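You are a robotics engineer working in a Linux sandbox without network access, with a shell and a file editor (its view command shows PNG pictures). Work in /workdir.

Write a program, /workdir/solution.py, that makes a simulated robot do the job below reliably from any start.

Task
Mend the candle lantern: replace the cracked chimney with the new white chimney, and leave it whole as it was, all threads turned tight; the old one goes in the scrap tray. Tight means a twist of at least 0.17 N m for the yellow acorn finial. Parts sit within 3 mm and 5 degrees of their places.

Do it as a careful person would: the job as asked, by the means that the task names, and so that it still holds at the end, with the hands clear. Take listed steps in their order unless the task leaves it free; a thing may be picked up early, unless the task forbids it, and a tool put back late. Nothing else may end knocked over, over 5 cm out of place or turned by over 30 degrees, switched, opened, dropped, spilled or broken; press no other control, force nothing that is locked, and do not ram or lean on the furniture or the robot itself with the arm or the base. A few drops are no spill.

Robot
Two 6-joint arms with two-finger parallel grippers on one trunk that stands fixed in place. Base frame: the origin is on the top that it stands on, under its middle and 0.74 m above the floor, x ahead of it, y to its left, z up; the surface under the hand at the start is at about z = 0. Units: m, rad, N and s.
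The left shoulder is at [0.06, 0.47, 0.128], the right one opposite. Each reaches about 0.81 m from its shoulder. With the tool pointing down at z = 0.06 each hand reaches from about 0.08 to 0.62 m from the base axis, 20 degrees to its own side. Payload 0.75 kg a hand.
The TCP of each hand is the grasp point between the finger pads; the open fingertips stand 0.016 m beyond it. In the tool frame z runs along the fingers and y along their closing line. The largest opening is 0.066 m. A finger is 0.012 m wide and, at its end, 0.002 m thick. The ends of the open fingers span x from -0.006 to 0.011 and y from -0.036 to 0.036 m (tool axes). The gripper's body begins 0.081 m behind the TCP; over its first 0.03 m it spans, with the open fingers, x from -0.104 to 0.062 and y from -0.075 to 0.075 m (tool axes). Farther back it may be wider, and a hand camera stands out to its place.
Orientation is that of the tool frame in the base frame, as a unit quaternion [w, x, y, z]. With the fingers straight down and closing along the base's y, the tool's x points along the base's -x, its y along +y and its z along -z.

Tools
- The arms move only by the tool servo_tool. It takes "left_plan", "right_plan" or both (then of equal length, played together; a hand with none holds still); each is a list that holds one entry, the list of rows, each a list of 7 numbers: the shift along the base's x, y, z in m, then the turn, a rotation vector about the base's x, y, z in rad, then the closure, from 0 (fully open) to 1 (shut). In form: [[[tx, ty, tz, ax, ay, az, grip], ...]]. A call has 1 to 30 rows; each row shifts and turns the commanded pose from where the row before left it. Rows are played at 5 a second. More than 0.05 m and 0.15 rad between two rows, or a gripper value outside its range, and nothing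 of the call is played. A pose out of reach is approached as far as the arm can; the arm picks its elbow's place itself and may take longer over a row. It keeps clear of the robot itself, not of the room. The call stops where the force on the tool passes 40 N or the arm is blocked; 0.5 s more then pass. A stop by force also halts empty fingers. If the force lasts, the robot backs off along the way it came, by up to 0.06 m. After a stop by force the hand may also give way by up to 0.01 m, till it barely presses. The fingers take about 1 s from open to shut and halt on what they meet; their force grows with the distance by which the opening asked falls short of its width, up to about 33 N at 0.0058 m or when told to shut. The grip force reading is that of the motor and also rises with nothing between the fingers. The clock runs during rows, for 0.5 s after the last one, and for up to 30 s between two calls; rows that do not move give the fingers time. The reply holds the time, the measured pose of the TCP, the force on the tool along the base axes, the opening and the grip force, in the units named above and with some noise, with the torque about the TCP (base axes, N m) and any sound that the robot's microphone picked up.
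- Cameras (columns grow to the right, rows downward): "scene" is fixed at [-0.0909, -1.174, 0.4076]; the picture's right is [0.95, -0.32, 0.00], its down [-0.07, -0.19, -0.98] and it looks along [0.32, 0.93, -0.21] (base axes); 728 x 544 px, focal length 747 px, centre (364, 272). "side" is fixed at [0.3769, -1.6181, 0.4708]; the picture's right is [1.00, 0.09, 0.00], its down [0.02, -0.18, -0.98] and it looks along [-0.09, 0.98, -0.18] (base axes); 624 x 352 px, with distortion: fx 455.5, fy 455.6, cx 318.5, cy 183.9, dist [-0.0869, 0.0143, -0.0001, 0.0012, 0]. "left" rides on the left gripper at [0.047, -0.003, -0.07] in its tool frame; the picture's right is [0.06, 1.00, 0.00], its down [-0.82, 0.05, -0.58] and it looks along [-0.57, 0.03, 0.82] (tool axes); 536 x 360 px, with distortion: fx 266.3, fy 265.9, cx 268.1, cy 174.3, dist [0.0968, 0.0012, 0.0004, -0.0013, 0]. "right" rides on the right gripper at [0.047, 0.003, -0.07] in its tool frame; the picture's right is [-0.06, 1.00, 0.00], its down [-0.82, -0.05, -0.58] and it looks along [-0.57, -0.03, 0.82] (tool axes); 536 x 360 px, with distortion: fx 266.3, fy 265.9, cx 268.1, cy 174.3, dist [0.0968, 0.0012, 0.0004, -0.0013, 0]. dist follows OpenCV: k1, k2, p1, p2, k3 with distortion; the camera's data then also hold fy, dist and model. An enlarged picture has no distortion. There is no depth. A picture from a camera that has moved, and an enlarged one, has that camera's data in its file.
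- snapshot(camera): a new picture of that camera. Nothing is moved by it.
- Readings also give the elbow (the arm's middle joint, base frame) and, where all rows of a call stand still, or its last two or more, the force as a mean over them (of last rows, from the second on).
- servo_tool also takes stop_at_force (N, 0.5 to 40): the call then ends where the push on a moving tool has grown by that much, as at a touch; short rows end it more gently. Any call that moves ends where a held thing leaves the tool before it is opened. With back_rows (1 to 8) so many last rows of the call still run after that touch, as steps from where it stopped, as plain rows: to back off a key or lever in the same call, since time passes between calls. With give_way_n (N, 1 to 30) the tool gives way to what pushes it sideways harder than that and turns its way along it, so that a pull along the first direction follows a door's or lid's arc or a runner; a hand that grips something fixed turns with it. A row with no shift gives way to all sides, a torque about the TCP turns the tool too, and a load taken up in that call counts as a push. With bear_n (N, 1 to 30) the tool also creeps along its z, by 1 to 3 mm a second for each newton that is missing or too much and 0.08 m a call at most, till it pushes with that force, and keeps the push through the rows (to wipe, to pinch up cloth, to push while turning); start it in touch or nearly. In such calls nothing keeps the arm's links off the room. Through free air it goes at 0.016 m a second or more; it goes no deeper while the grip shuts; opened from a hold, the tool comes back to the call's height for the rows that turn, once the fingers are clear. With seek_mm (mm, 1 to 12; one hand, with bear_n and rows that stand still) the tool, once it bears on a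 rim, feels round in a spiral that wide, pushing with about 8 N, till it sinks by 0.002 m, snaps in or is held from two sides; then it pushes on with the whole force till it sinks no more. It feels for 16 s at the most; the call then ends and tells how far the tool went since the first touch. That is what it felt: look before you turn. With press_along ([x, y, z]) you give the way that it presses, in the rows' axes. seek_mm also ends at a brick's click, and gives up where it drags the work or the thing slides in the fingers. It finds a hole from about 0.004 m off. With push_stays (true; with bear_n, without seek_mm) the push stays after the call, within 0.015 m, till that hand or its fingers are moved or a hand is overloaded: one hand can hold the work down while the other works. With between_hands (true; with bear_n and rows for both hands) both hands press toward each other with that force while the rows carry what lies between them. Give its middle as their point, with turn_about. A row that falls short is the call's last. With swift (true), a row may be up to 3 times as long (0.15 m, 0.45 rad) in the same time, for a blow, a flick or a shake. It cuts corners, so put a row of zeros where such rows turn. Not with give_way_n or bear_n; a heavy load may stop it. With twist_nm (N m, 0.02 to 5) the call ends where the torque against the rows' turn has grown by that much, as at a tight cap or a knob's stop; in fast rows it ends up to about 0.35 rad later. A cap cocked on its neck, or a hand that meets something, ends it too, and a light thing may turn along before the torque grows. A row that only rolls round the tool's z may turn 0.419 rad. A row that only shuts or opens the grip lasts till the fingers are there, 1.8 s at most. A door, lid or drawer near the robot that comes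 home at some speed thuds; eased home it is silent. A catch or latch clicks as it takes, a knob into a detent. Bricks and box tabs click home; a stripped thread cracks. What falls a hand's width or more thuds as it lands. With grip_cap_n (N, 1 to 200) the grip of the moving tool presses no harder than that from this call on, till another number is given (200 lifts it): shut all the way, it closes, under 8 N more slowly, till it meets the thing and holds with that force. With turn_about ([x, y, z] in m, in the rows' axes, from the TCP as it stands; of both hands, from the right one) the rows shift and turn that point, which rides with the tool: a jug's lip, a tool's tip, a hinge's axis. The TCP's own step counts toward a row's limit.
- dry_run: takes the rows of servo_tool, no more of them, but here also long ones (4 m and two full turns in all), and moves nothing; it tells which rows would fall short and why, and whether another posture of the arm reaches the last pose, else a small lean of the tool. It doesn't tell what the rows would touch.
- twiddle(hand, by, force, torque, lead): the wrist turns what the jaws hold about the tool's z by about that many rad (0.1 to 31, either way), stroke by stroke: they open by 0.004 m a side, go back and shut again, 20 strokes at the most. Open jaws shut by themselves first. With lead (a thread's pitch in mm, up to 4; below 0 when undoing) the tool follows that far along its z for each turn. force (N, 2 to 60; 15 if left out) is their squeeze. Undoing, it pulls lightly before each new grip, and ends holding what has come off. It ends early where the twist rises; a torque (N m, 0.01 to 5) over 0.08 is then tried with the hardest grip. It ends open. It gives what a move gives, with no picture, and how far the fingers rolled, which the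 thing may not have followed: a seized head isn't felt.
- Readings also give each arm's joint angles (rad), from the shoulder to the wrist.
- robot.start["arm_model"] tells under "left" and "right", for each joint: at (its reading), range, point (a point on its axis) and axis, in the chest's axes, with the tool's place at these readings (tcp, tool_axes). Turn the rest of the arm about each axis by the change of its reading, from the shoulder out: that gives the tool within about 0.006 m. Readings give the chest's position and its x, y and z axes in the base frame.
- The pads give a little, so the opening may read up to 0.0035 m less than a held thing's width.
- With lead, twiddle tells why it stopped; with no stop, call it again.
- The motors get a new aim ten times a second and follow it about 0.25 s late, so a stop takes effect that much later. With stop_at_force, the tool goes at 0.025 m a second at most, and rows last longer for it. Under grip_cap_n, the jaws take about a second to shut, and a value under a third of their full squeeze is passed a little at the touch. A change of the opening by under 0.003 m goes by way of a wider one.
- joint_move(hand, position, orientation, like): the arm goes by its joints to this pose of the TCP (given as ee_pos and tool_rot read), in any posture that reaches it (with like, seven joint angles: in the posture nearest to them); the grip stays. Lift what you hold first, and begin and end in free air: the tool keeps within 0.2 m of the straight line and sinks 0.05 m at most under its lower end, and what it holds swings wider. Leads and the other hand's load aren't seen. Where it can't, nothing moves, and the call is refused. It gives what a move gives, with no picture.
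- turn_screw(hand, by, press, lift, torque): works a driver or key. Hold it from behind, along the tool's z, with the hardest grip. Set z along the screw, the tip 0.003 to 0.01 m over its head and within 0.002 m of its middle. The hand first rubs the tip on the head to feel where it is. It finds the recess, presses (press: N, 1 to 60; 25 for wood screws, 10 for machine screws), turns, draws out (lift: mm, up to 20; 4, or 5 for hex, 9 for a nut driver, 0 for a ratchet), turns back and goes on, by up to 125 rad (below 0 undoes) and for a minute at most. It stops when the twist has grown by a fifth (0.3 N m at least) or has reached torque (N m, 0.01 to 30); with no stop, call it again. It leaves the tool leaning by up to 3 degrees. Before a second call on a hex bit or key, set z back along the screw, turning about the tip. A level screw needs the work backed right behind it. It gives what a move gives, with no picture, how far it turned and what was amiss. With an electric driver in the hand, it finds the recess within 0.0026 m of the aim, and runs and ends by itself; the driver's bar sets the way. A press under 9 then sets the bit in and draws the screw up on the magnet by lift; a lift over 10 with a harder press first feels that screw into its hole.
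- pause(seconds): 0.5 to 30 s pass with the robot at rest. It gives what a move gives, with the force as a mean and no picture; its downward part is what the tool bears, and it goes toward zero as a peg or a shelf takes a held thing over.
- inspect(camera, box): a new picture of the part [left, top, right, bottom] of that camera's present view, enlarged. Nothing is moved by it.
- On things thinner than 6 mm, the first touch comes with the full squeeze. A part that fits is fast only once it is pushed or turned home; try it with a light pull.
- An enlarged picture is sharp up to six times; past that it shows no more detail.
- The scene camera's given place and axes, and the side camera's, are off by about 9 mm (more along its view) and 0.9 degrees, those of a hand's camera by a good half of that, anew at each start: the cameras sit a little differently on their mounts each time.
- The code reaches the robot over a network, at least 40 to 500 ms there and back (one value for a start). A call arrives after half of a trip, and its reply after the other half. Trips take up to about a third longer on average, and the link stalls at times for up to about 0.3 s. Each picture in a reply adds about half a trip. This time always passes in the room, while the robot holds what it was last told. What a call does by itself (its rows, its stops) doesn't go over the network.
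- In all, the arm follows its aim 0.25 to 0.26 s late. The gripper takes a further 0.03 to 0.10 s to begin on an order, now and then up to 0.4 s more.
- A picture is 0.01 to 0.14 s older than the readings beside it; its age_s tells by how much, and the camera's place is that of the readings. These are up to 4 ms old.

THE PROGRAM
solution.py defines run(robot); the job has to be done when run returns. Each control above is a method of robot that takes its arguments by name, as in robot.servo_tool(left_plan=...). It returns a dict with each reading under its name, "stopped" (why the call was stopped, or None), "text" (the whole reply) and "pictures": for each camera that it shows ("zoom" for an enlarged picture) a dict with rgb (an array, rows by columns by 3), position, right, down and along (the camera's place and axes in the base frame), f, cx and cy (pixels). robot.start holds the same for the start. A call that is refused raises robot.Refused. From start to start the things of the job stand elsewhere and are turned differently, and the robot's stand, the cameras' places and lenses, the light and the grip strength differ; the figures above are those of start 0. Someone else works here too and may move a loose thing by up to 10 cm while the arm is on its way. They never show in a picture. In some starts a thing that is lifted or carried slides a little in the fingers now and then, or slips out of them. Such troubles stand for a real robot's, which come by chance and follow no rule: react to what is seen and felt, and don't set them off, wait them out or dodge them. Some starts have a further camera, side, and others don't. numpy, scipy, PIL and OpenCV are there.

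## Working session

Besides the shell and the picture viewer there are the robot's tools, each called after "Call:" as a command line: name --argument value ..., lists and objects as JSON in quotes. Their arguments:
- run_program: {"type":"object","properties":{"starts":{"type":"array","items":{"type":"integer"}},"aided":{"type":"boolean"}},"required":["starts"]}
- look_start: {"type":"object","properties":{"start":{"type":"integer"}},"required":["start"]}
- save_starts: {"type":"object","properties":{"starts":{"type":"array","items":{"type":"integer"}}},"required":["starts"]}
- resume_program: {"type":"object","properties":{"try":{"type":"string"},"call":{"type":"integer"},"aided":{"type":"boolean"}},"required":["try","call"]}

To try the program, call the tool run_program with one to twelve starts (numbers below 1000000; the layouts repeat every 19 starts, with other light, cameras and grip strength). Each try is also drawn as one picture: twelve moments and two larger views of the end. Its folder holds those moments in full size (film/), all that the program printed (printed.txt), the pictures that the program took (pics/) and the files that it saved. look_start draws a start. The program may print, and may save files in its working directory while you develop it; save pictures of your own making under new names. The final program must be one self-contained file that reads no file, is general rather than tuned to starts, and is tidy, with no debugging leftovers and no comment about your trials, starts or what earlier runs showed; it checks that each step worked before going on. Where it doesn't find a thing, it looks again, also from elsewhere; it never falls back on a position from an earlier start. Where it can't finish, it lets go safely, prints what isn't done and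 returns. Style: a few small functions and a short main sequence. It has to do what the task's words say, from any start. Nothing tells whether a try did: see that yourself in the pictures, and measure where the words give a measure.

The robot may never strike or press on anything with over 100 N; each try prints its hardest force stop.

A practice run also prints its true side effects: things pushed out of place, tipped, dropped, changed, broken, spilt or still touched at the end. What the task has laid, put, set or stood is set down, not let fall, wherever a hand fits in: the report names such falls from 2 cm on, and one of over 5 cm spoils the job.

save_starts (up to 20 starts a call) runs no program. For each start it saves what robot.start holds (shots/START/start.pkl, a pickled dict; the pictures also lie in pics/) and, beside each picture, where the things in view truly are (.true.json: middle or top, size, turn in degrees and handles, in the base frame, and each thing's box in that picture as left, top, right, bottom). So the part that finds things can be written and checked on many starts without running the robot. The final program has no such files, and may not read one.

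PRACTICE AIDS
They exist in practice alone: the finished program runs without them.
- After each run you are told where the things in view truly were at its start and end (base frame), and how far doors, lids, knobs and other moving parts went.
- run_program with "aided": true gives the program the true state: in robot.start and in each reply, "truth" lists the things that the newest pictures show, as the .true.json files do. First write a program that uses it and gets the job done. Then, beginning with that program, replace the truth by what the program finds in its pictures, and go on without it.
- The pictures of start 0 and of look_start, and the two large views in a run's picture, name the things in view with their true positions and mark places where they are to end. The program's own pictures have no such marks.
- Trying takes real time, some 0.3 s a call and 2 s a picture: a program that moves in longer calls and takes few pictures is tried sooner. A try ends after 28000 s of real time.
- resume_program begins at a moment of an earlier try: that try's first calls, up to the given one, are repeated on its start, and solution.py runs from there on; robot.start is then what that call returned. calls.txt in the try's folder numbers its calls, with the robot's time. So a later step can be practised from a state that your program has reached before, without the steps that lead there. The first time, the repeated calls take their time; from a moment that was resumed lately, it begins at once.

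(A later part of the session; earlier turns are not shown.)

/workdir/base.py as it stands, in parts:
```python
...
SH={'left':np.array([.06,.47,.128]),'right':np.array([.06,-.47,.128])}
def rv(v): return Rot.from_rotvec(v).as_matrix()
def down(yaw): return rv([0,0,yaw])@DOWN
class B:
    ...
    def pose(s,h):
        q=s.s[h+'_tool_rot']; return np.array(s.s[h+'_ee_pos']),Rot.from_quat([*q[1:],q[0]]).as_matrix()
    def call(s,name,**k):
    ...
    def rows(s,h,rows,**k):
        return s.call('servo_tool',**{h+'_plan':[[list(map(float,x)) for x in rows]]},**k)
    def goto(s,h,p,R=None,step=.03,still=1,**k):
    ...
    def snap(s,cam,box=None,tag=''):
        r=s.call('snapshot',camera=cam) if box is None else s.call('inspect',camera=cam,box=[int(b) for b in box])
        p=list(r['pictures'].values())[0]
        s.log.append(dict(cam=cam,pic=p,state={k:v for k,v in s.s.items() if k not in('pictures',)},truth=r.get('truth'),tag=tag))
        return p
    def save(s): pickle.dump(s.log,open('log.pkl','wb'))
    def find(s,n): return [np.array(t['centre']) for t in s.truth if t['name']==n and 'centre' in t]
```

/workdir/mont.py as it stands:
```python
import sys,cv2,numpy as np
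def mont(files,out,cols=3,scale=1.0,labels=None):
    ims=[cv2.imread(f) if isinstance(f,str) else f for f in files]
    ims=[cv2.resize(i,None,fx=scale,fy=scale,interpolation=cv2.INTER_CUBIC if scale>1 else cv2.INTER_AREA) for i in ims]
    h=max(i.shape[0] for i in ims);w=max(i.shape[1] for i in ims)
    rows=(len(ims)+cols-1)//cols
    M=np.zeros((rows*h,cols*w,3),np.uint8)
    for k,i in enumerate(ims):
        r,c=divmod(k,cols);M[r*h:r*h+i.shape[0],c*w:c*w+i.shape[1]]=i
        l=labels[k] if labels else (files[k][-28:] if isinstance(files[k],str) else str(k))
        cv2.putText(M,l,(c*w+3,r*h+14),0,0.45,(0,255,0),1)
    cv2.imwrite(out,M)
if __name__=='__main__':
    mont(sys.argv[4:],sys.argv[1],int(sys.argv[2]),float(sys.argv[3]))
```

Call:
run_program --starts '[15]' --aided true

```text
start 15: the program ran to its end; ended at 47 s after 53 calls; force stops 0; side effects: none; picture: runs/003_start15/film.png
truly, at the start (base frame, m): black candle lantern middle [0.155, 0.0, 0.084], turned -88.0 degrees; white chimney middle [0.143, -0.165, 0.062], turned -74.0 degrees; round lantern roof middle [0.155, 0.0, 0.189], turned -88.0 degrees; yellow acorn finial middle [0.217, 0.002, 0.175], turned -88.0 degrees; yellow acorn finial middle [0.123, 0.052, 0.175], turned -88.0 degrees; yellow acorn finial middle [0.126, -0.055, 0.175], turned -88.0 degrees; cracked chimney middle [0.155, 0.0, 0.086], turned -88.0 degrees; scrap tray top [0.275, -0.29, 0.004], turned -90.0 degrees; finished sample sheep middle [0.515, 0.42, 0.097], turned -102.0 degrees; woolly sheep body middle [0.355, 0.595, 0.03], turned -90.0 degrees; black dowel leg middle [0.251, 0.564, 0.048], turned -90.0 degrees; red drilled plinth middle [0.285, 0.4, 0.02], turned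 -90.0 degrees; scrap tray middle [0.275, -0.29, 0.015], turned -90.0 degrees; black dowel leg middle [0.251, 0.616, 0.048], turned -90.0 degrees; black dowel leg middle [0.199, 0.564, 0.048], turned -90.0 degrees; leaflet middle [0.512, -0.055, 0.133], turned -103.0 degrees
truly, at the end (base frame, m): black candle lantern middle [0.155, 0.0, 0.084], turned -88.0 degrees; white chimney middle [0.143, -0.165, 0.062], turned -74.0 degrees; round lantern roof middle [0.155, 0.0, 0.189], turned -88.0 degrees; yellow acorn finial middle [0.217, 0.002, 0.175], turned -88.0 degrees; yellow acorn finial middle [0.123, 0.052, 0.175], turned -88.0 degrees; yellow acorn finial middle [0.126, -0.055, 0.175], turned -88.0 degrees; cracked chimney middle [0.155, 0.0, 0.086], turned -88.0 degrees; scrap tray top [0.275, -0.29, 0.004], turned -90.0 degrees; finished sample sheep middle [0.515, 0.42, 0.097], turned -102.0 degrees; woolly sheep body middle [0.355, 0.595, 0.03], turned -90.0 degrees; black dowel leg middle [0.251, 0.564, 0.048], turned -90.0 degrees; red drilled plinth middle [0.285, 0.4, 0.02], turned -90.0 degrees; black dowel leg middle [0.251, 0.616, 0.048], turned -90.0 degrees; black dowel leg middle [0.199, 0.564, 0.048], turned -90.0 degrees; black dowel leg middle [0.199, 0.616, 0.048], turned -90.0 degrees; scrap tray middle [0.275, -0.29, 0.015], turned -90.0 degrees
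.1258 0.0068 0.27  ] err mm [-0.6808 -1.5997  2.7   ] deg [0.27 0.32 0.13] F [-0.5, -5.9, -5.0] stop None t 17.0 0.7
goto right [ 0.2002 -0.066   0.3   ] err mm [1.0917 2.9016 0.    ] deg [-2.88  1.91 -0.1 ] F [4.1, 12.2, 7.0] stop None t 21.5 3.3
goto right [ 0.2002 -0.066   0.3   ] err mm [ 1.9917 -1.4984  0.8   ] deg [-0.2   0.36 -0.36] F [4.1, 11.5, 6.8] stop None t 22.5 1.1
goto right [ 0.172  -0.0248  0.27  ] err mm [-2.2531 -5.2494  5.3   ] deg [ 0.55 -0.68  0.46] F [-3.6, -10.1, -5.5] stop None t 24.0 1.0
goto right [ 0.172  -0.0248  0.27  ] err mm [-1.3531  0.6506 -0.6   ] deg [ 0.51 -0.27  0.15] F [-3.2, -9.4, -5.6] stop None t 25.0 0.8
goto right [ 0.155 -0.06   0.26 ] err mm [ 3.3  2.6 -5.2] deg [-1.23 -0.12 -0.27] F [3.4, 10.7, 4.2] stop None t 27.2 1.7
[1, 0, 0] [ 0.1  0.2 -0.1] [2.0, 9.3, 4.5] [1.339, 0.255, 0.0, 1.145, -0.005, 1.763, -0.03]
[1, 0, 0] [-0.1 -0.1  0.1] [2.5, 7.5, 3.7] [1.339, 0.253, 0.0, 1.147, -0.005, 1.763, -0.03]
[1, 0, 0] [0. 0. 0.] [1.1, 4.1, 1.3] [1.339, 0.253, 0.0, 1.147, -0.005, 1.763, -0.03]
[1, 0, 0] [ 1.5 -0.2  0.3] [1.0, 3.3, -0.5] [1.335, 0.253, 0.0, 1.147, -0.005, 1.763, -0.033]
[-1, 0, 0] [0.  0.  0.1] [1.8, 4.8, 0.7] [1.335, 0.253, 0.0, 1.147, -0.005, 1.763, -0.033]
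[-1, 0, 0] [0.  0.  0.1] [1.1, 5.7, 1.4] [1.335, 0.253, 0.0, 1.147, -0.005, 1.763, -0.033]
[-1, 0, 0] [-0.6 -0.1 -0.8] [3.1, 9.6, 3.9] [1.337, 0.253, 0.0, 1.148, -0.005, 1.761, -0.031]
[-1, 0, 0] [-0.7  0.3  0. ] [2.3, 8.6, 3.4] [1.339, 0.251, 0.0, 1.15, -0.005, 1.759, -0.03]
[0, 2, 0] [-0.4  0.1  0.1] [1.3, -1.7, -2.9] [1.34, 0.251, 0.0, 1.15, -0.005, 1.759, -0.028]
[0, 2, 0] [-0.9  1.8  3.4] [-1.1, -6.9, -6.1] [1.344, 0.251, 0.0, 1.138, -0.005, 1.761, -0.026]
[0, -2, 0] [0.  0.1 0.1] [1.4, 5.1, 3.2] [1.344, 0.251, 0.0, 1.138, -0.005, 1.761, -0.026]
[0, -2, 0] [-0.3 -1.5 -1.9] [1.6, 8.5, 4.3] [1.344, 0.251, 0.0, 1.145, -0.005, 1.761, -0.026]
[0, 0, 2] [ 0.  -0.3  0. ] [0.9, 3.2, -0.3] [1.344, 0.251, 0.0, 1.145, -0.005, 1.763, -0.026]
[0, 0, 2] [-0.1 -0.9  2.1] [-0.3, -2.4, -4.1] [1.344, 0.251, 0.0, 1.138, -0.007, 1.773, -0.026]
[0, 0, -2] [0.  0.  0.2] [1.7, 6.4, 2.8] [1.344, 0.251, 0.0, 1.138, -0.007, 1.773, -0.026]
[0, 0, -2] [ 0.1  1.1 -1.9] [2.6, 8.2, 4.0] [1.344, 0.251, 0.0, 1.145, -0.007, 1.765, -0.026]
[0, 0, 0] [0.1 0.  0. ] [2.1, 7.8, 4.2] [1.344, 0.25, 0.0, 1.145, -0.007, 1.763, -0.026]
[0, 0, 0] [-0.1 -0.1  0. ] [1.8, 8.2, 5.0] [1.344, 0.25, 0.0, 1.145, -0.007, 1.763, -0.026]
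0.046 0.0 42.8
0.0262 0.1 44.1
0.0 25.8 45.5
0.0659 0.1 47.2
```

```bash
cd /workdir; cat runs/003_start15/printed.txt | head -18; ls runs/003_start15; python3 mont.py v/a.png 3 1 $(ls runs/003_start15/pics/*_right.png | sed -n 3,14p)
```

```text
goto right [ 0.1392 -0.0784  0.3   ] err mm [-0.5503 -1.5858  0.1   ] deg [-0.26  0.68 -0.34] F [-1.7, -8.7, -6.1] stop None t 3.0 1.5
goto right [ 0.1392 -0.0784  0.3   ] err mm [ 0.3497 -0.3858  0.1   ] deg [-0.07  0.09 -0.02] F [-1.2, -5.0, -2.5] stop None t 4.0 0.5
goto right [ 0.1491 -0.0294  0.27  ] err mm [-0.4564 -1.4947 -1.9   ] deg [-0.4   0.12 -0.02] F [-2.2, -9.3, -4.6] stop None t 5.3 0.9
goto right [ 0.1491 -0.0294  0.27  ] err mm [0.4436 1.0053 0.6   ] deg [ 0.32 -0.03  0.23] F [-1.9, -9.8, -5.8] stop None t 6.3 0.9
goto right [ 0.0877 -0.0433  0.3   ] err mm [-0.3065  5.1618 -9.7   ] deg [-1.77 -0.88  0.15] F [-0.5, -0.6, -3.8] stop None t 8.4 1.5
goto right [ 0.0877 -0.0433  0.3   ] err mm [-1.3065  0.5618  3.5   ] deg [ 0.46 -0.34  0.04] F [1.0, 12.1, 6.1] stop None t 9.4 0.5
goto right [ 0.1298 -0.0162  0.27  ] err mm [ 1.2351 -6.6768  5.9   ] deg [ 0.88  0.26 -0.11] F [-1.4, -8.1, -4.8] stop None t 10.9 1.0
goto right [ 0.1298 -0.0162  0.27  ] err mm [ 0.8351  1.9232 -0.9   ] deg [0.19 0.17 0.  ] F [-1.2, -11.4, -6.6] stop None t 11.9 0.9
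goto right [0.0771 0.0181 0.3   ] err mm [12.018  -6.5326 -6.6   ] deg [-0.42 -0.64  9.66] F [0.5, -3.7, -1.3] stop None t 13.9 1.0
goto right [0.0771 0.0181 0.3   ] err mm [  9.818   -3.1326 -16.6   ] deg [-1.45 -0.53  6.91] F [0.1, 7.1, 1.1] stop None t 14.7 0.5
goto right [0.1258 0.0068 0.27  ] err mm [-2.4808 -1.7997  1.8   ] deg [ 0.07 -0.35  0.24] F [2.8, 15.4, 6.9] stop None t 16.0 0.8
goto right [0.1258 0.0068 0.27  ] err mm [-0.6808 -1.5997  2.7   ] deg [0.27 0.32 0.13] F [-0.5, -5.9, -5.0] stop None t 17.0 0.7
goto right [ 0.2002 -0.066   0.3   ] err mm [1.0917 2.9016 0.    ] deg [-2.88  1.91 -0.1 ] F [4.1, 12.2, 7.0] stop None t 21.5 3.3
goto right [ 0.2002 -0.066   0.3   ] err mm [ 1.9917 -1.4984  0.8   ] deg [-0.2   0.36 -0.36] F [4.1, 11.5, 6.8] stop None t 22.5 1.1
goto right [ 0.172  -0.0248  0.27  ] err mm [-2.2531 -5.2494  5.3   ] deg [ 0.55 -0.68  0.46] F [-3.6, -10.1, -5.5] stop None t 24.0 1.0
goto right [ 0.172  -0.0248  0.27  ] err mm [-1.3531  0.6506 -0.6   ] deg [ 0.51 -0.27  0.15] F [-3.2, -9.4, -5.6] stop None t 25.0 0.8
goto right [ 0.155 -0.06   0.26 ] err mm [ 3.3  2.6 -5.2] deg [-1.23 -0.12 -0.27] F [3.4, 10.7, 4.2] stop None t 27.2 1.7
[1, 0, 0] [ 0.1  0.2 -0.1] [2.0, 9.3, 4.5] [1.339, 0.255, 0.0, 1.145, -0.005, 1.763, -0.03]
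calls.txt
film
film.png
log.pkl
pics
printed.txt
solution.py
```

View /workdir/v/a.png

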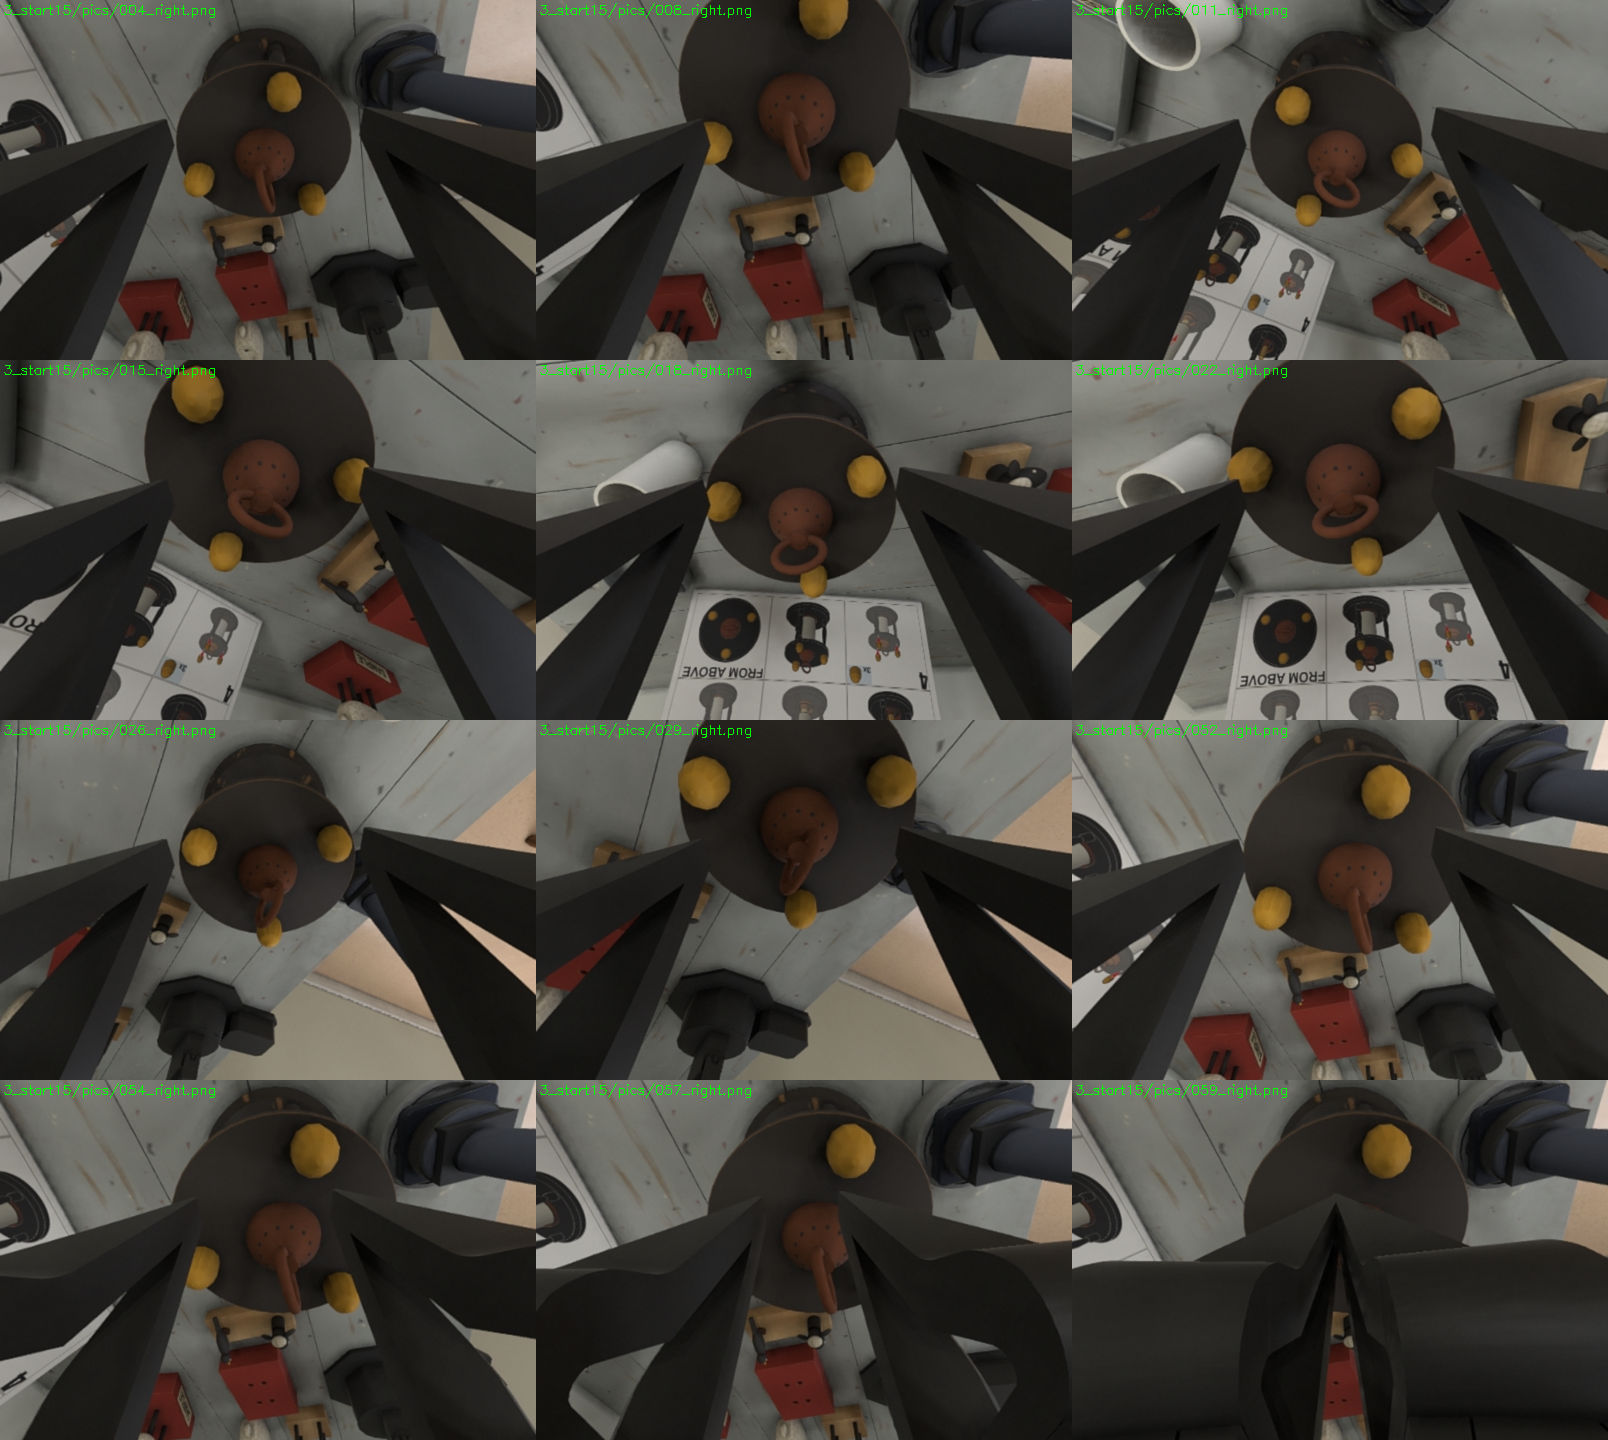

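```bash
cd /workdir; cat > prof.py <<'E'
import numpy as np,cv2,json,sys
from scipy.optimize import least_squares
def load(p):
    j=json.load(open(p+'.json')); j['im']=cv2.imread(p+'.png'); j['R']=np.array([j['right'],j['down'],j['along']]); j['C']=np.array(j['position']); return j
def proj(j,X,d):
    Y=(X+d-j['C'])@j['R'].T
    return Y[:,:2]/Y[:,2:]*j['f']+[j['cx'],j['cy']]
a=np.linspace(0,2*np.pi,200)
def circ(c,r,z): return np.c_[c[0]+r*np.cos(a),c[1]+r*np.sin(a),0*a+z]
L=np.array([.155,0]); F=[L+.062*np.array([np.cos(t),np.sin(t)]) for t in np.radians([2,122,242])]
j=load('runs/002_start15/pics/007_zoom')
# hand-read points: finial apexes, ring top, roof extremes
def res(d):
    r=[proj(j,np.array([[*F[0],.191],[*F[1],.191],[*F[2],.191],[*L,.229]]),d)-[[471,173],[70,205],[437,258],[327,59]]]
    c=proj(j,circ(L,.078,.155),d); r.append([[c[:,0].max()-652,c[:,0].min()+1]])
    return np.concatenate(r).ravel()
s=least_squares(res,np.zeros(3)); d=s.x; print(d,s.fun)
def grid(j,c,zs,rs,name,box,k=3):
    im=cv2.resize(np.clip(j['im'].astype(float)*2,0,255).astype(np.uint8),None,fx=k,fy=k,interpolation=cv2.INTER_CUBIC)
    v=np.r_[c,0]+d-j['C']; u=np.array([v[1],-v[0],0]); u/=np.linalg.norm(u)
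    for z in zs:
        p=proj(j,np.array([np.r_[c,z]+u*rs[0],np.r_[c,z]+u*rs[-1]]),d)*k
        cv2.line(im,tuple(p[0].astype(int)),tuple(p[1].astype(int)),(0,255,0),1); cv2.putText(im,'%d'%round(z*1e3),tuple(p[1].astype(int)),0,.45,(0,255,255),1)
    for r in rs:
        p=proj(j,np.array([np.r_[c,zs[0]]+u*r,np.r_[c,zs[-1]]+u*r]),d)*k
        cv2.line(im,tuple(p[0].astype(int)),tuple(p[1].astype(int)),(0,255,0),1)
    return im[box[1]*k:box[3]*k,box[0]*k:box[2]*k]
from mont import mont
A=grid(j,F[2],np.arange(.16,.1951,.005),np.arange(-.015,.0151,.005),'',[360,230,520,420],4)
B=grid(j,L,np.arange(.16,.2301,.005),np.arange(-.025,.0251,.005),'',[200,45,460,380],3)
mont([A,B],'v/a.png',2)
E
python3 prof.py
```

```text
[-0.00853417 -0.01681392  0.00640308] [-1.34158003  2.04744136 -0.39742523  2.12112036  2.08911664  0.48446221
 -1.22306765 -4.52882127 -0.94369675  1.61317291]
```

View /workdir/v/a.png

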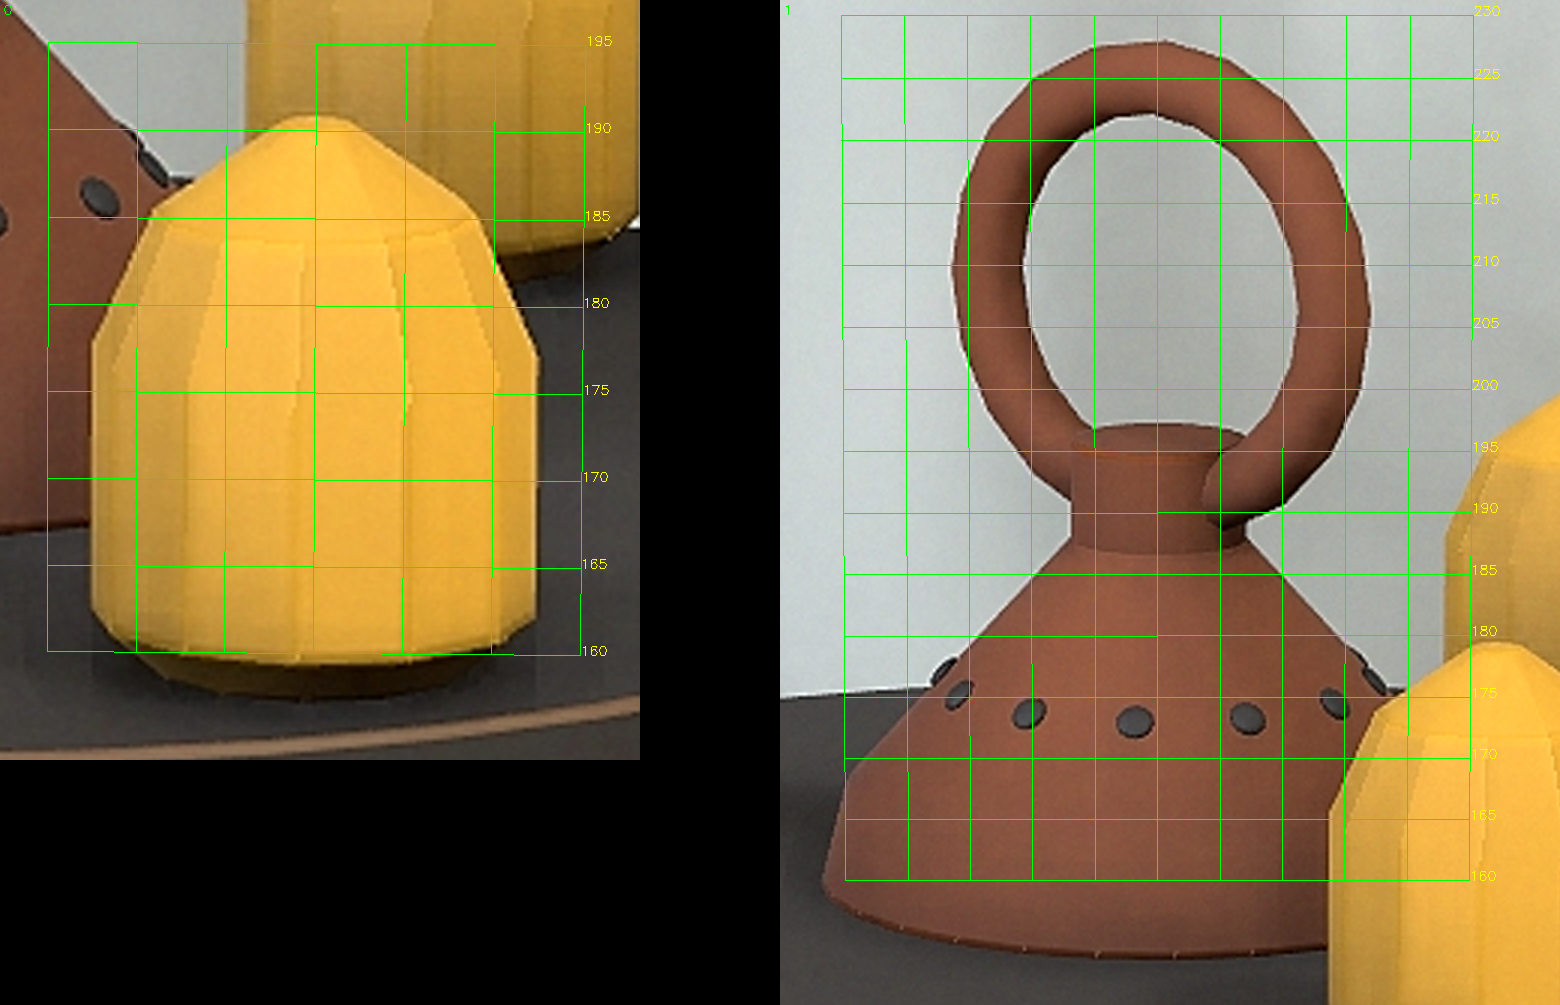

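```bash
cd /workdir; cat >> prof.py <<'E'
j=load('runs/002_start15/pics/008_zoom')
k=2
im=cv2.resize(np.clip(j['im'].astype(float)*3,0,255).astype(np.uint8),None,fx=k,fy=k,interpolation=cv2.INTER_CUBIC)
for c,r,z,col in [(L,.082,0,(0,255,0)),(L,.082,.014,(0,255,0)),(L,.074,.024,(0,255,0)),(L,.034,.024,(255,0,0)),(L,.034,.033,(255,0,0)),(L,.031,.033,(255,0,0)),(F[2],.0095,.024,(0,0,255)),(F[2],.0095,.040,(0,0,255)),(F[2],.007,.046,(0,0,255)),(F[2],.009,.07,(0,0,255))]:
    for p in proj(j,circ(c,r,z),d)[::2]*k: cv2.circle(im,tuple(p.astype(int)),1,col,-1)
j=load('runs/002_start15/pics/006_zoom')
A=grid(j,F[1],np.arange(.02,.1701,.01),np.arange(-.01,.0101,.005),'',[190,130,310,450],3)
cv2.imwrite('v/a.png',np.hstack([im[:A.shape[0]+50],np.pad(A,((0,50),(0,0),(0,0)))]))
E
python3 prof.py
```

```text
[-0.00853417 -0.01681392  0.00640308] [-1.34158003  2.04744136 -0.39742523  2.12112036  2.08911664  0.48446221
 -1.22306765 -4.52882127 -0.94369675  1.61317291]
```

View /workdir/v/a.png

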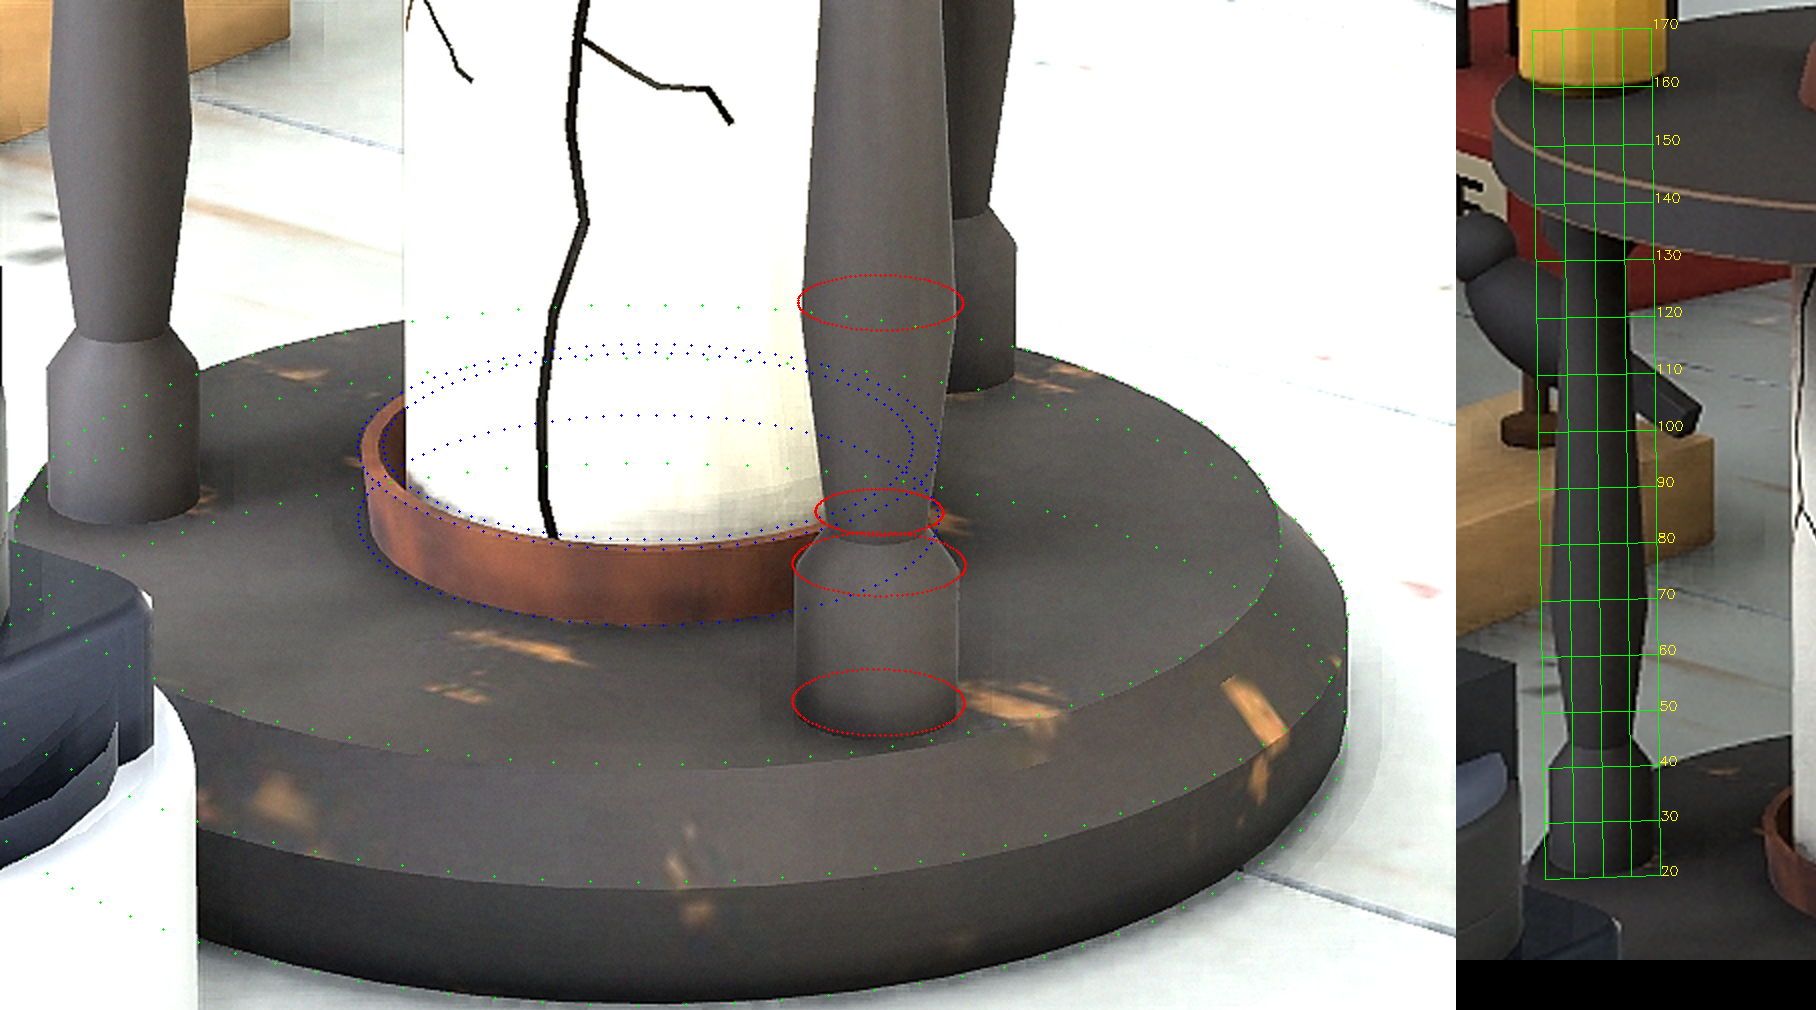

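```bash
cd /workdir; cat > vis.py <<'E'
import numpy as np, cv2
from scipy.spatial import ConvexHull
from scipy.spatial.transform import Rotation
np.set_printoptions(precision=4,suppress=True,linewidth=200)
def frame(p=(0,0,0),turn=(0,0,0)):
    T=np.eye(4); T[:3,:3]=Rotation.from_rotvec(turn).as_matrix(); T[:3,3]=p; return T
def apply(T,X): return np.asarray(X)@T[:3,:3].T+T[:3,3]
def twist(T): return np.r_[T[:3,3],Rotation.from_matrix(T[:3,:3]).as_rotvec()]
inv=np.linalg.inv
class Picture:
    def __init__(s,d):
        s.rgb=d['rgb'].astype(np.float32)
        s.f=np.array([d['f'],d.get('fy',d['f'])]); s.c=np.array([d['cx'],d['cy']])
        s.dist=np.array(d.get('dist',np.zeros(5)),float)
        s.pose=np.eye(4); s.pose[:3,:3]=Rotation.from_matrix(np.array([d['right'],d['down'],d['along']]).T).as_matrix(); s.pose[:3,3]=d['position']
        r,g,b=np.moveaxis(s.rgb,2,0)
        s.ch={'dark':-(r+g+b)/3,'light':(r+g+b)/3,'yellow':(r+g)/2-b,'copper':r-(g+b)/2}
    def project(s,X):
        x,y=(X[...,:2]/np.maximum(X[...,2:],1e-3)).T
        k1,k2,p1,p2,k3=s.dist; q=np.minimum(x*x+y*y,4); k=1+q*(k1+q*(k2+q*k3))
        return np.array([x*k+2*p1*x*y+p2*(q+2*x*x),y*k+p1*(q+2*y*y)+2*p2*x*y]).T*s.f+s.c-HALF
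    def rays(s,uv):
        K=np.array([[s.f[0],0,s.c[0]-HALF],[0,s.f[1],s.c[1]-HALF],[0,0,1]])
        p=cv2.undistortPoints(np.asarray(uv,float).reshape(-1,1,2),K,s.dist)[:,0]
        return np.c_[p,np.ones(len(p))]
    def sample(s,im,uv):
        return cv2.remap(im,uv.astype(np.float32),None,cv2.INTER_LINEAR,borderMode=cv2.BORDER_REPLICATE)
HALF=0.5
class Solid:
    def __init__(s,pts,colour=None,weight=1):
        h=ConvexHull(pts); s.pts=pts[h.vertices]; s.planes=np.unique(h.equations.round(6),axis=0); s.colour=colour; s.weight=weight
        s.mid=s.pts.mean(0); s.size=np.linalg.norm(s.pts-s.mid,axis=1).max()
    def hides(s,eye,X,margin=3e-4):
        a=s.planes[:,:3]@eye+s.planes[:,3]-margin; b=(X-eye)@s.planes[:,:3].T
        t=-a/np.where(abs(b)<1e-12,1e-12,b)
        enter=np.where(b<0,t,0).max(1); leave=np.where(b>=0,t,1).min(1)
        return np.maximum(enter,0)<np.minimum(leave,1)
def lathe(profile,at=(0,0,0),n=48):
    a=np.arange(n)*2*np.pi/n
    return np.vstack([np.c_[r*np.cos(a),r*np.sin(a),0*a+z] for r,z in np.array(profile)/1e3])+at
def outline(pic,solid,T,gap):
    X=apply(T,solid.pts)
    if X[:,2].min()<.005: return np.zeros((0,3)),np.zeros((0,2)),np.zeros((0,2))
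    P=X[:,:2]/X[:,2:]
    i=cv2.convexHull(P.astype(np.float32),returnPoints=False)[:,0]; i=np.r_[i,i[0]]
    s=np.r_[0,np.cumsum(np.linalg.norm(np.diff(P[i],axis=0),axis=1))]*pic.f[0]
    n=int(np.clip(s[-1]/gap,12,300)); u=(np.arange(n)+.5)*s[-1]/n
    k=np.searchsorted(s,u)-1; w=((u-s[k])/(s[k+1]-s[k]))[:,None]
    A,B=solid.pts[i[k]],solid.pts[i[k+1]]; Q=A+w*(B-A)
    uv=pic.project(apply(T,Q)); t=pic.project(apply(T,Q+1e-3*(B-A)))-uv
    t/=np.linalg.norm(t,axis=1,keepdims=True)+1e-15
    return Q,uv,np.c_[t[:,1],-t[:,0]]
def edges(pic,model,T,reach,blockers=(),gap=4):
    out=[]; eye=inv(T)[:3,3]; h,w=pic.rgb.shape[:2]
    d=np.arange(-reach-2,reach+2.01,.5)
    for k,solid in enumerate(model):
        if not solid.colour: continue
        Q,uv,n=outline(pic,solid,T,gap)
        ok=(uv>2).all(1)&(uv<[w-3,h-3]).all(1)
        for o in model:
            if o is not solid and ok.any(): ok[ok]=~o.hides(eye,Q[ok])
        for o,To in blockers:
            if ok.any(): ok[ok]=~o.hides(inv(To)[:3,3],apply(inv(To)@T,Q[ok]))
        if not ok.any(): continue
        Q,uv,n=Q[ok],uv[ok],n[ok]; t=np.c_[-n[:,1],n[:,0]]
        line=uv[:,None]+n[:,None]*d[:,None]
        v=sum(pic.sample(pic.ch[solid.colour],line+t[:,None]*j) for j in(-1,0,1))/3
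        g=v[:,:-4]-v[:,4:]; x=d[2:-2]
        j=(g*np.exp(-.5*(x/reach)**2))[:,1:-1].argmax(1)+1; i=np.arange(len(j))
        for _ in range(2): j=np.clip(j+np.argmax([g[i,j-1],g[i,j],g[i,j+1]],0)-1,1,len(x)-2)
        a,b,c=g[i,j-1],g[i,j],g[i,j+1]
        off=x[j]+.25*(a-c)/np.minimum(a-2*b+c,-1e-6)
        good=(b>=a)&(b>=c)&(b>3)
        out.append(np.c_[Q,uv,n,np.where(good,off,0),good*np.clip(b/15,0,1)*solid.weight,k+0*b])
    return np.vstack(out) if out else np.zeros((0,10))
def fit(pic,model,T0,sigma,blockers=(),reaches=(12,8,5,3,2,2),start=None):
    T=T0.copy() if start is None else start.copy(); P=np.diag(1/np.asarray(sigma,float)**2)
    for reach in reaches:
        E=edges(pic,model,T,reach,blockers)
        if len(E)<6: return T,0,E,P
        Q,n,w=E[:,:3],E[:,5:7],E[:,8]; goal=E[:,3:5]+n*E[:,7:8]
        for _ in range(4):
            uv=pic.project(apply(T,Q)); r=((goal-uv)*n).sum(1)
            J=np.array([((pic.project(apply(T@frame(e[:3],e[3:]),Q))-uv)*n).sum(1) for e in np.eye(6)*1e-6]).T/1e-6
            W=w/(1+(r/(reach/4))**2)**2/(reach/2)**2
            H=J.T@(J*W[:,None])+P
            e=np.linalg.solve(H,J.T@(W*r)-P@twist(inv(T0)@T)); T=T@frame(e[:3],e[3:])
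    E[:,7]=r
    return T,np.mean((w>0)&(abs(r)<1)),E,H
STUDS=[.062*np.array([np.cos(a),np.sin(a),0]) for a in np.radians([90,210,330])]
FINIAL=[(10.3,0),(12.35,2),(12.35,17.5),(8.9,25.5),(2,30.8)]
def finial(at): return Solid(lathe(FINIAL,at,24),'yellow')
def ring():
    a=np.arange(13)*2*np.pi/12
    ball=np.random.default_rng(0).normal(size=(150,3)); ball*=.003/np.linalg.norm(ball,axis=1)[:,None]
    return Solid(np.vstack([ball+[.017*np.cos(t),0,.208+.017*np.sin(t)] for t in np.arange(20)*np.pi/10]),'copper',.5)
ROOF=[Solid(lathe([(78,150),(78,160)],n=96),'dark'),Solid(lathe([(27,160),(25,168),(7,188)]),'copper'),ring()]
BASE=[Solid(lathe([(82,0),(82,14),(74,24)],n=96),'dark')]
WHOLE=ROOF+BASE+[finial(s+[0,0,.16]) for s in STUDS]
def finger(side,width):
    y=width/2
    P=np.array([[.009,y-.001,.018],[-.009,y-.001,.018],[.009,y+.006,.018],[-.009,y+.006,.018],[.022,y-.001,-.05],[-.03,y-.001,-.05],[.026,y+.05,-.05],[-.03,y+.05,-.05]])
    return Solid(P*[1,side,1])
def draw(pic,E,k=2,gain=1.6):
    im=cv2.resize(np.clip(pic.rgb[...,::-1]*gain,0,255).astype(np.uint8),None,fx=k,fy=k,interpolation=cv2.INTER_CUBIC)
    for e in E:
        c=(0,255,0) if e[8]>0 and abs(e[7])<1 else (0,0,255)
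        cv2.circle(im,tuple(((e[3:5]+.5)*k).astype(int)),1,c,-1)
    return im
def tool(state,h):
    q=state[h+'_tool_rot']; T=np.eye(4); T[:3,:3]=Rotation.from_quat([*q[1:],q[0]]).as_matrix(); T[:3,3]=state[h+'_ee_pos']; return T
E
cat > t1.py <<'E'
import pickle,time,sys
from vis import *
from mont import mont
log=pickle.load(open('runs/003_start15/log.pkl','rb'))
L=frame([.155,0,0],[0,0,np.radians(-88)])
ims=[]
for l in log[1:10]:
    pic=Picture(l['pic']); Tt=tool(l['state'],'right')
    bl=[(finger(s,l['state']['right_grip_width']),inv(pic.pose)@Tt) for s in(1,-1)]
    T0=inv(pic.pose)@L; t=time.time()
    T,q,E,H=fit(pic,WHOLE,T0,[.03]*3+[.1]*3,bl,(30,20,12,8,5,3,2,2))
    cam=L@inv(T); true=cam@inv(pic.pose)@Tt
    print('%.2f'%q,'%.2fs'%(time.time()-t),'dp',(true[:3,3]-Tt[:3,3])*1e3,'dr',np.degrees(twist(true@inv(Tt))[3:]),l['state']['right_joint angles'],[np.round(np.median(E[(E[:,9]==k)&(E[:,8]>0),7]),2).item() for k in np.unique(E[:,9])])
    ims.append(draw(pic,E,1))
mont(ims,'v/a.png',3)
E
python3 t1.py
```

```text
0.79 0.29s dp [-3.6129  4.3628  0.287 ] dr [0.0811 1.0737 0.4172] [1.37, 0.182, 0.0, 1.094, 0.002, 1.869, 0.0] [-0.09, 0.09, 0.06, 0.0, -0.03, -0.04, -0.01]
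0.81 0.27s dp [-3.1511  4.6606  0.1315] dr [0.0796 1.1419 0.3216] [1.37, 0.36, 0.0, 0.932, 0.0, 1.847, -0.005] [-0.07, 0.29, 0.14, -0.76, -0.0, -0.06]
0.81 0.27s dp [-2.3149  3.7222  0.0127] dr [0.2004 0.9196 0.205 ] [1.511, 0.302, 0.0, 0.908, -0.007, 1.925, 0.935] [-0.09, 0.19, 0.1, 0.06, -0.04, 0.01, 0.06]
0.88 0.27s dp [-1.4576  4.0947 -0.1578] dr [0.1502 0.9808 0.2486] [1.415, 0.412, 0.0, 0.855, 0.003, 1.874, 0.845] [-0.05, 0.51, 0.11, 0.23, -0.51, 0.08]
0.78 0.28s dp [-0.593   1.2531 -0.5058] dr [0.4374 0.6017 0.8483] [1.52, 0.714, 0.0, 0.267, -0.014, 2.185, 1.62] [-0.08, 0.17, -0.08, 0.0, 0.07, 0.0, -0.66]
0.87 0.25s dp [-0.3178  0.9354 -0.3635] dr [0.5566 0.6169 0.4789] [1.433, 0.524, 0.0, 0.656, 0.007, 1.958, 1.662] [-0.06, 0.2, 0.02, -0.14, 0.0, -0.18]
0.78 0.28s dp [-5.6659  3.1207 -0.0117] dr [-0.0054  0.7652  0.1639] [1.229, 0.304, 0.0, 0.916, 0.003, 1.929, -0.934] [-0.11, 0.16, 0.17, -0.03, 0.02, 0.11, 0.1]
0.85 0.26s dp [-5.6361  3.1748 -0.6063] dr [0.1892 0.9387 0.2717] [1.328, 0.396, 0.0, 0.878, -0.003, 1.859, -0.848] [-0.11, 0.05, -0.01, -0.05, 0.13, -0.03]
0.73 0.29s dp [-2.9544  4.905  -0.2854] dr [0.0922 1.1251 0.2676] [1.344, 0.25, 0.0, 1.145, -0.007, 1.763, -0.026] [-0.23, 0.1, 0.13, -0.05, -0.07, 0.02, 0.04]
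```

View /workdir/v/a.png

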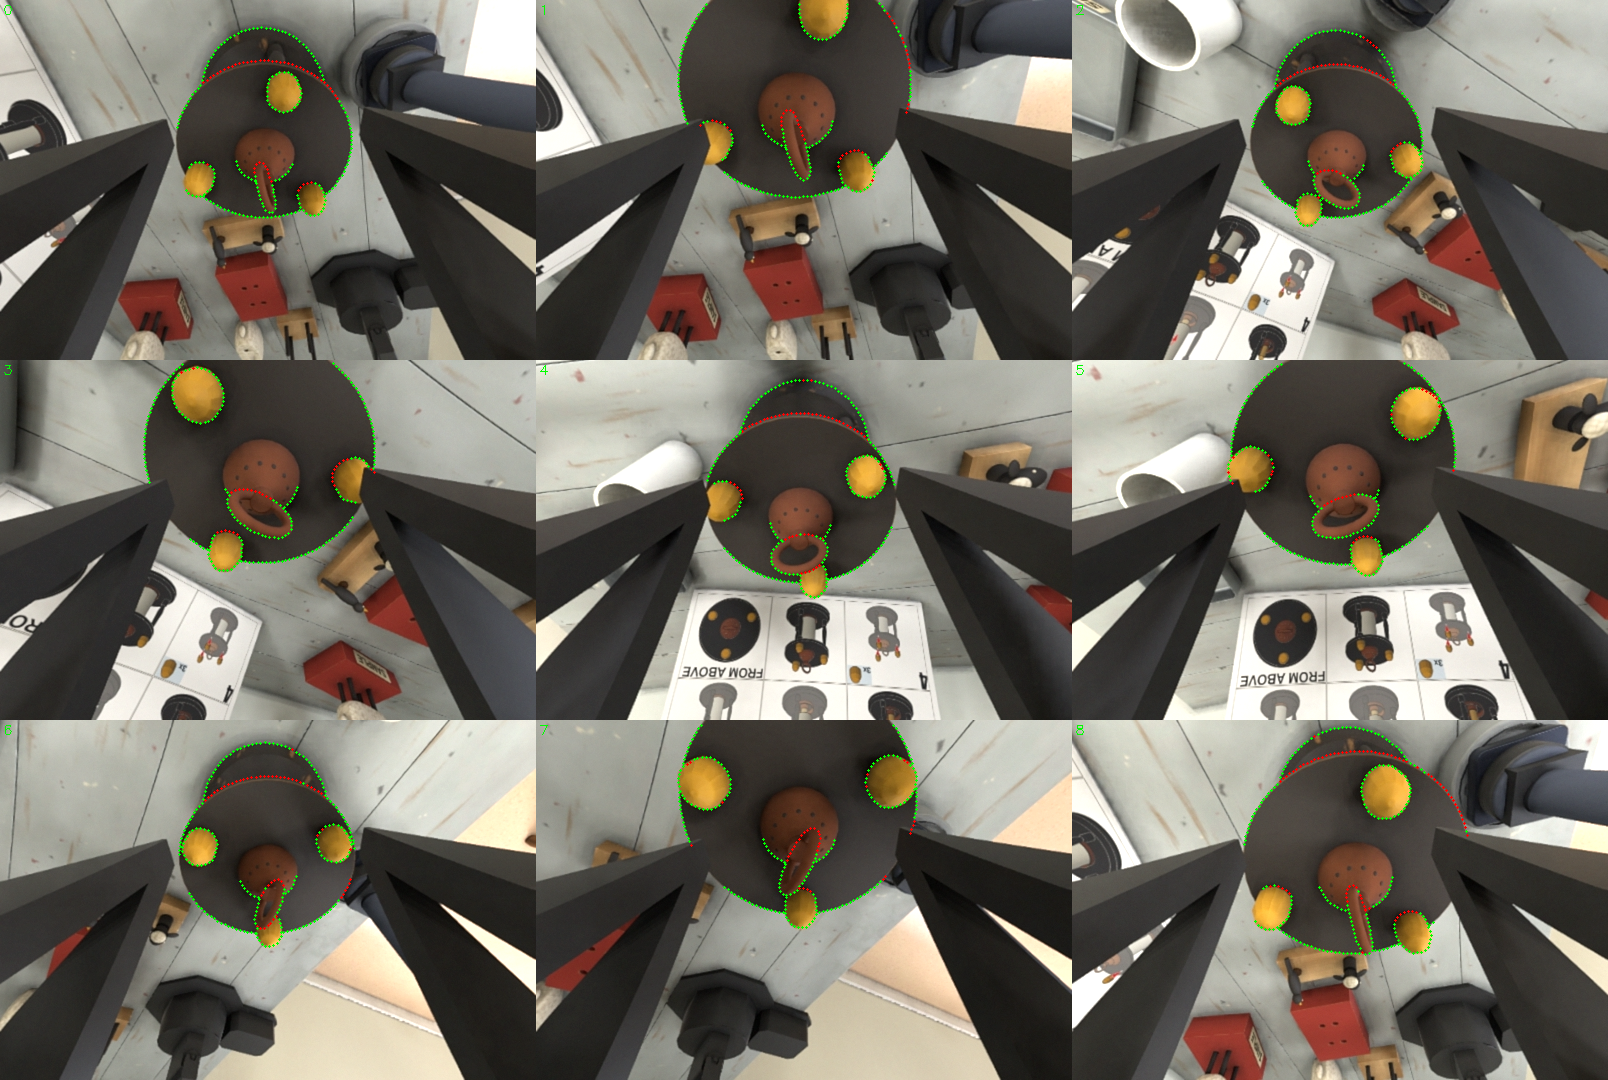

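```bash
cd /workdir; cat base.py - > solution.py <<'E'
def run(robot):
    b=B(robot); L=b.find('black candle lantern')[0]
    home={h:np.array([.33,s*.45,.31]) for h,s in(('left',1),('right',-1))}
    for h in home: b.goto(h,home[h],down(0))
    for h,sg in(('left',-1),('right',1)):
        b.snap(h,tag='finger'); b.snap(h,[120,80,420,280],tag='fingerzoom')
        for g in (.35,.7):
            b.rows(h,[[0,0,0,0,0,0,g]]); b.snap(h,tag='finger')
        b.rows(h,[[0,0,0,0,0,0,0]])
        d=L-SH[h]; az=np.arctan2(d[1],d[0]); D=np.hypot(*d[:2])
        def at(r,side,z,yaw,pitch=0):
            a=az+side; p=SH[h]+[r*np.cos(a),r*np.sin(a),0]; p[2]=z
            y=np.arctan2(L[1]-p[1],L[0]-p[0]) if yaw is None else az+yaw
            b.goto(h,p,down(y)@rv([0,pitch,0])); b.snap(h,tag='lan')
        r=min(D-.04,.46)
        at(r-.08,0,.29,0); at(r,0,.27,0); at(r,0,.27,-sg*.7); at(r,0,.27,-sg*1.4); at(r,0,.27,sg*.6); at(r,0,.27,0)
        at(r-.05,0,.27,0,.3); at(r-.05,0,.27,0,-.3)
        at(r-.05,sg*-.3,.27,None); at(r-.15,0,.27,0); at(r-.15,0,.2,0)
        at(r-.15,0,.3,0)
        b.goto(h,home[h],down(0))
    b.save()
E
```

```text
(no output)
```

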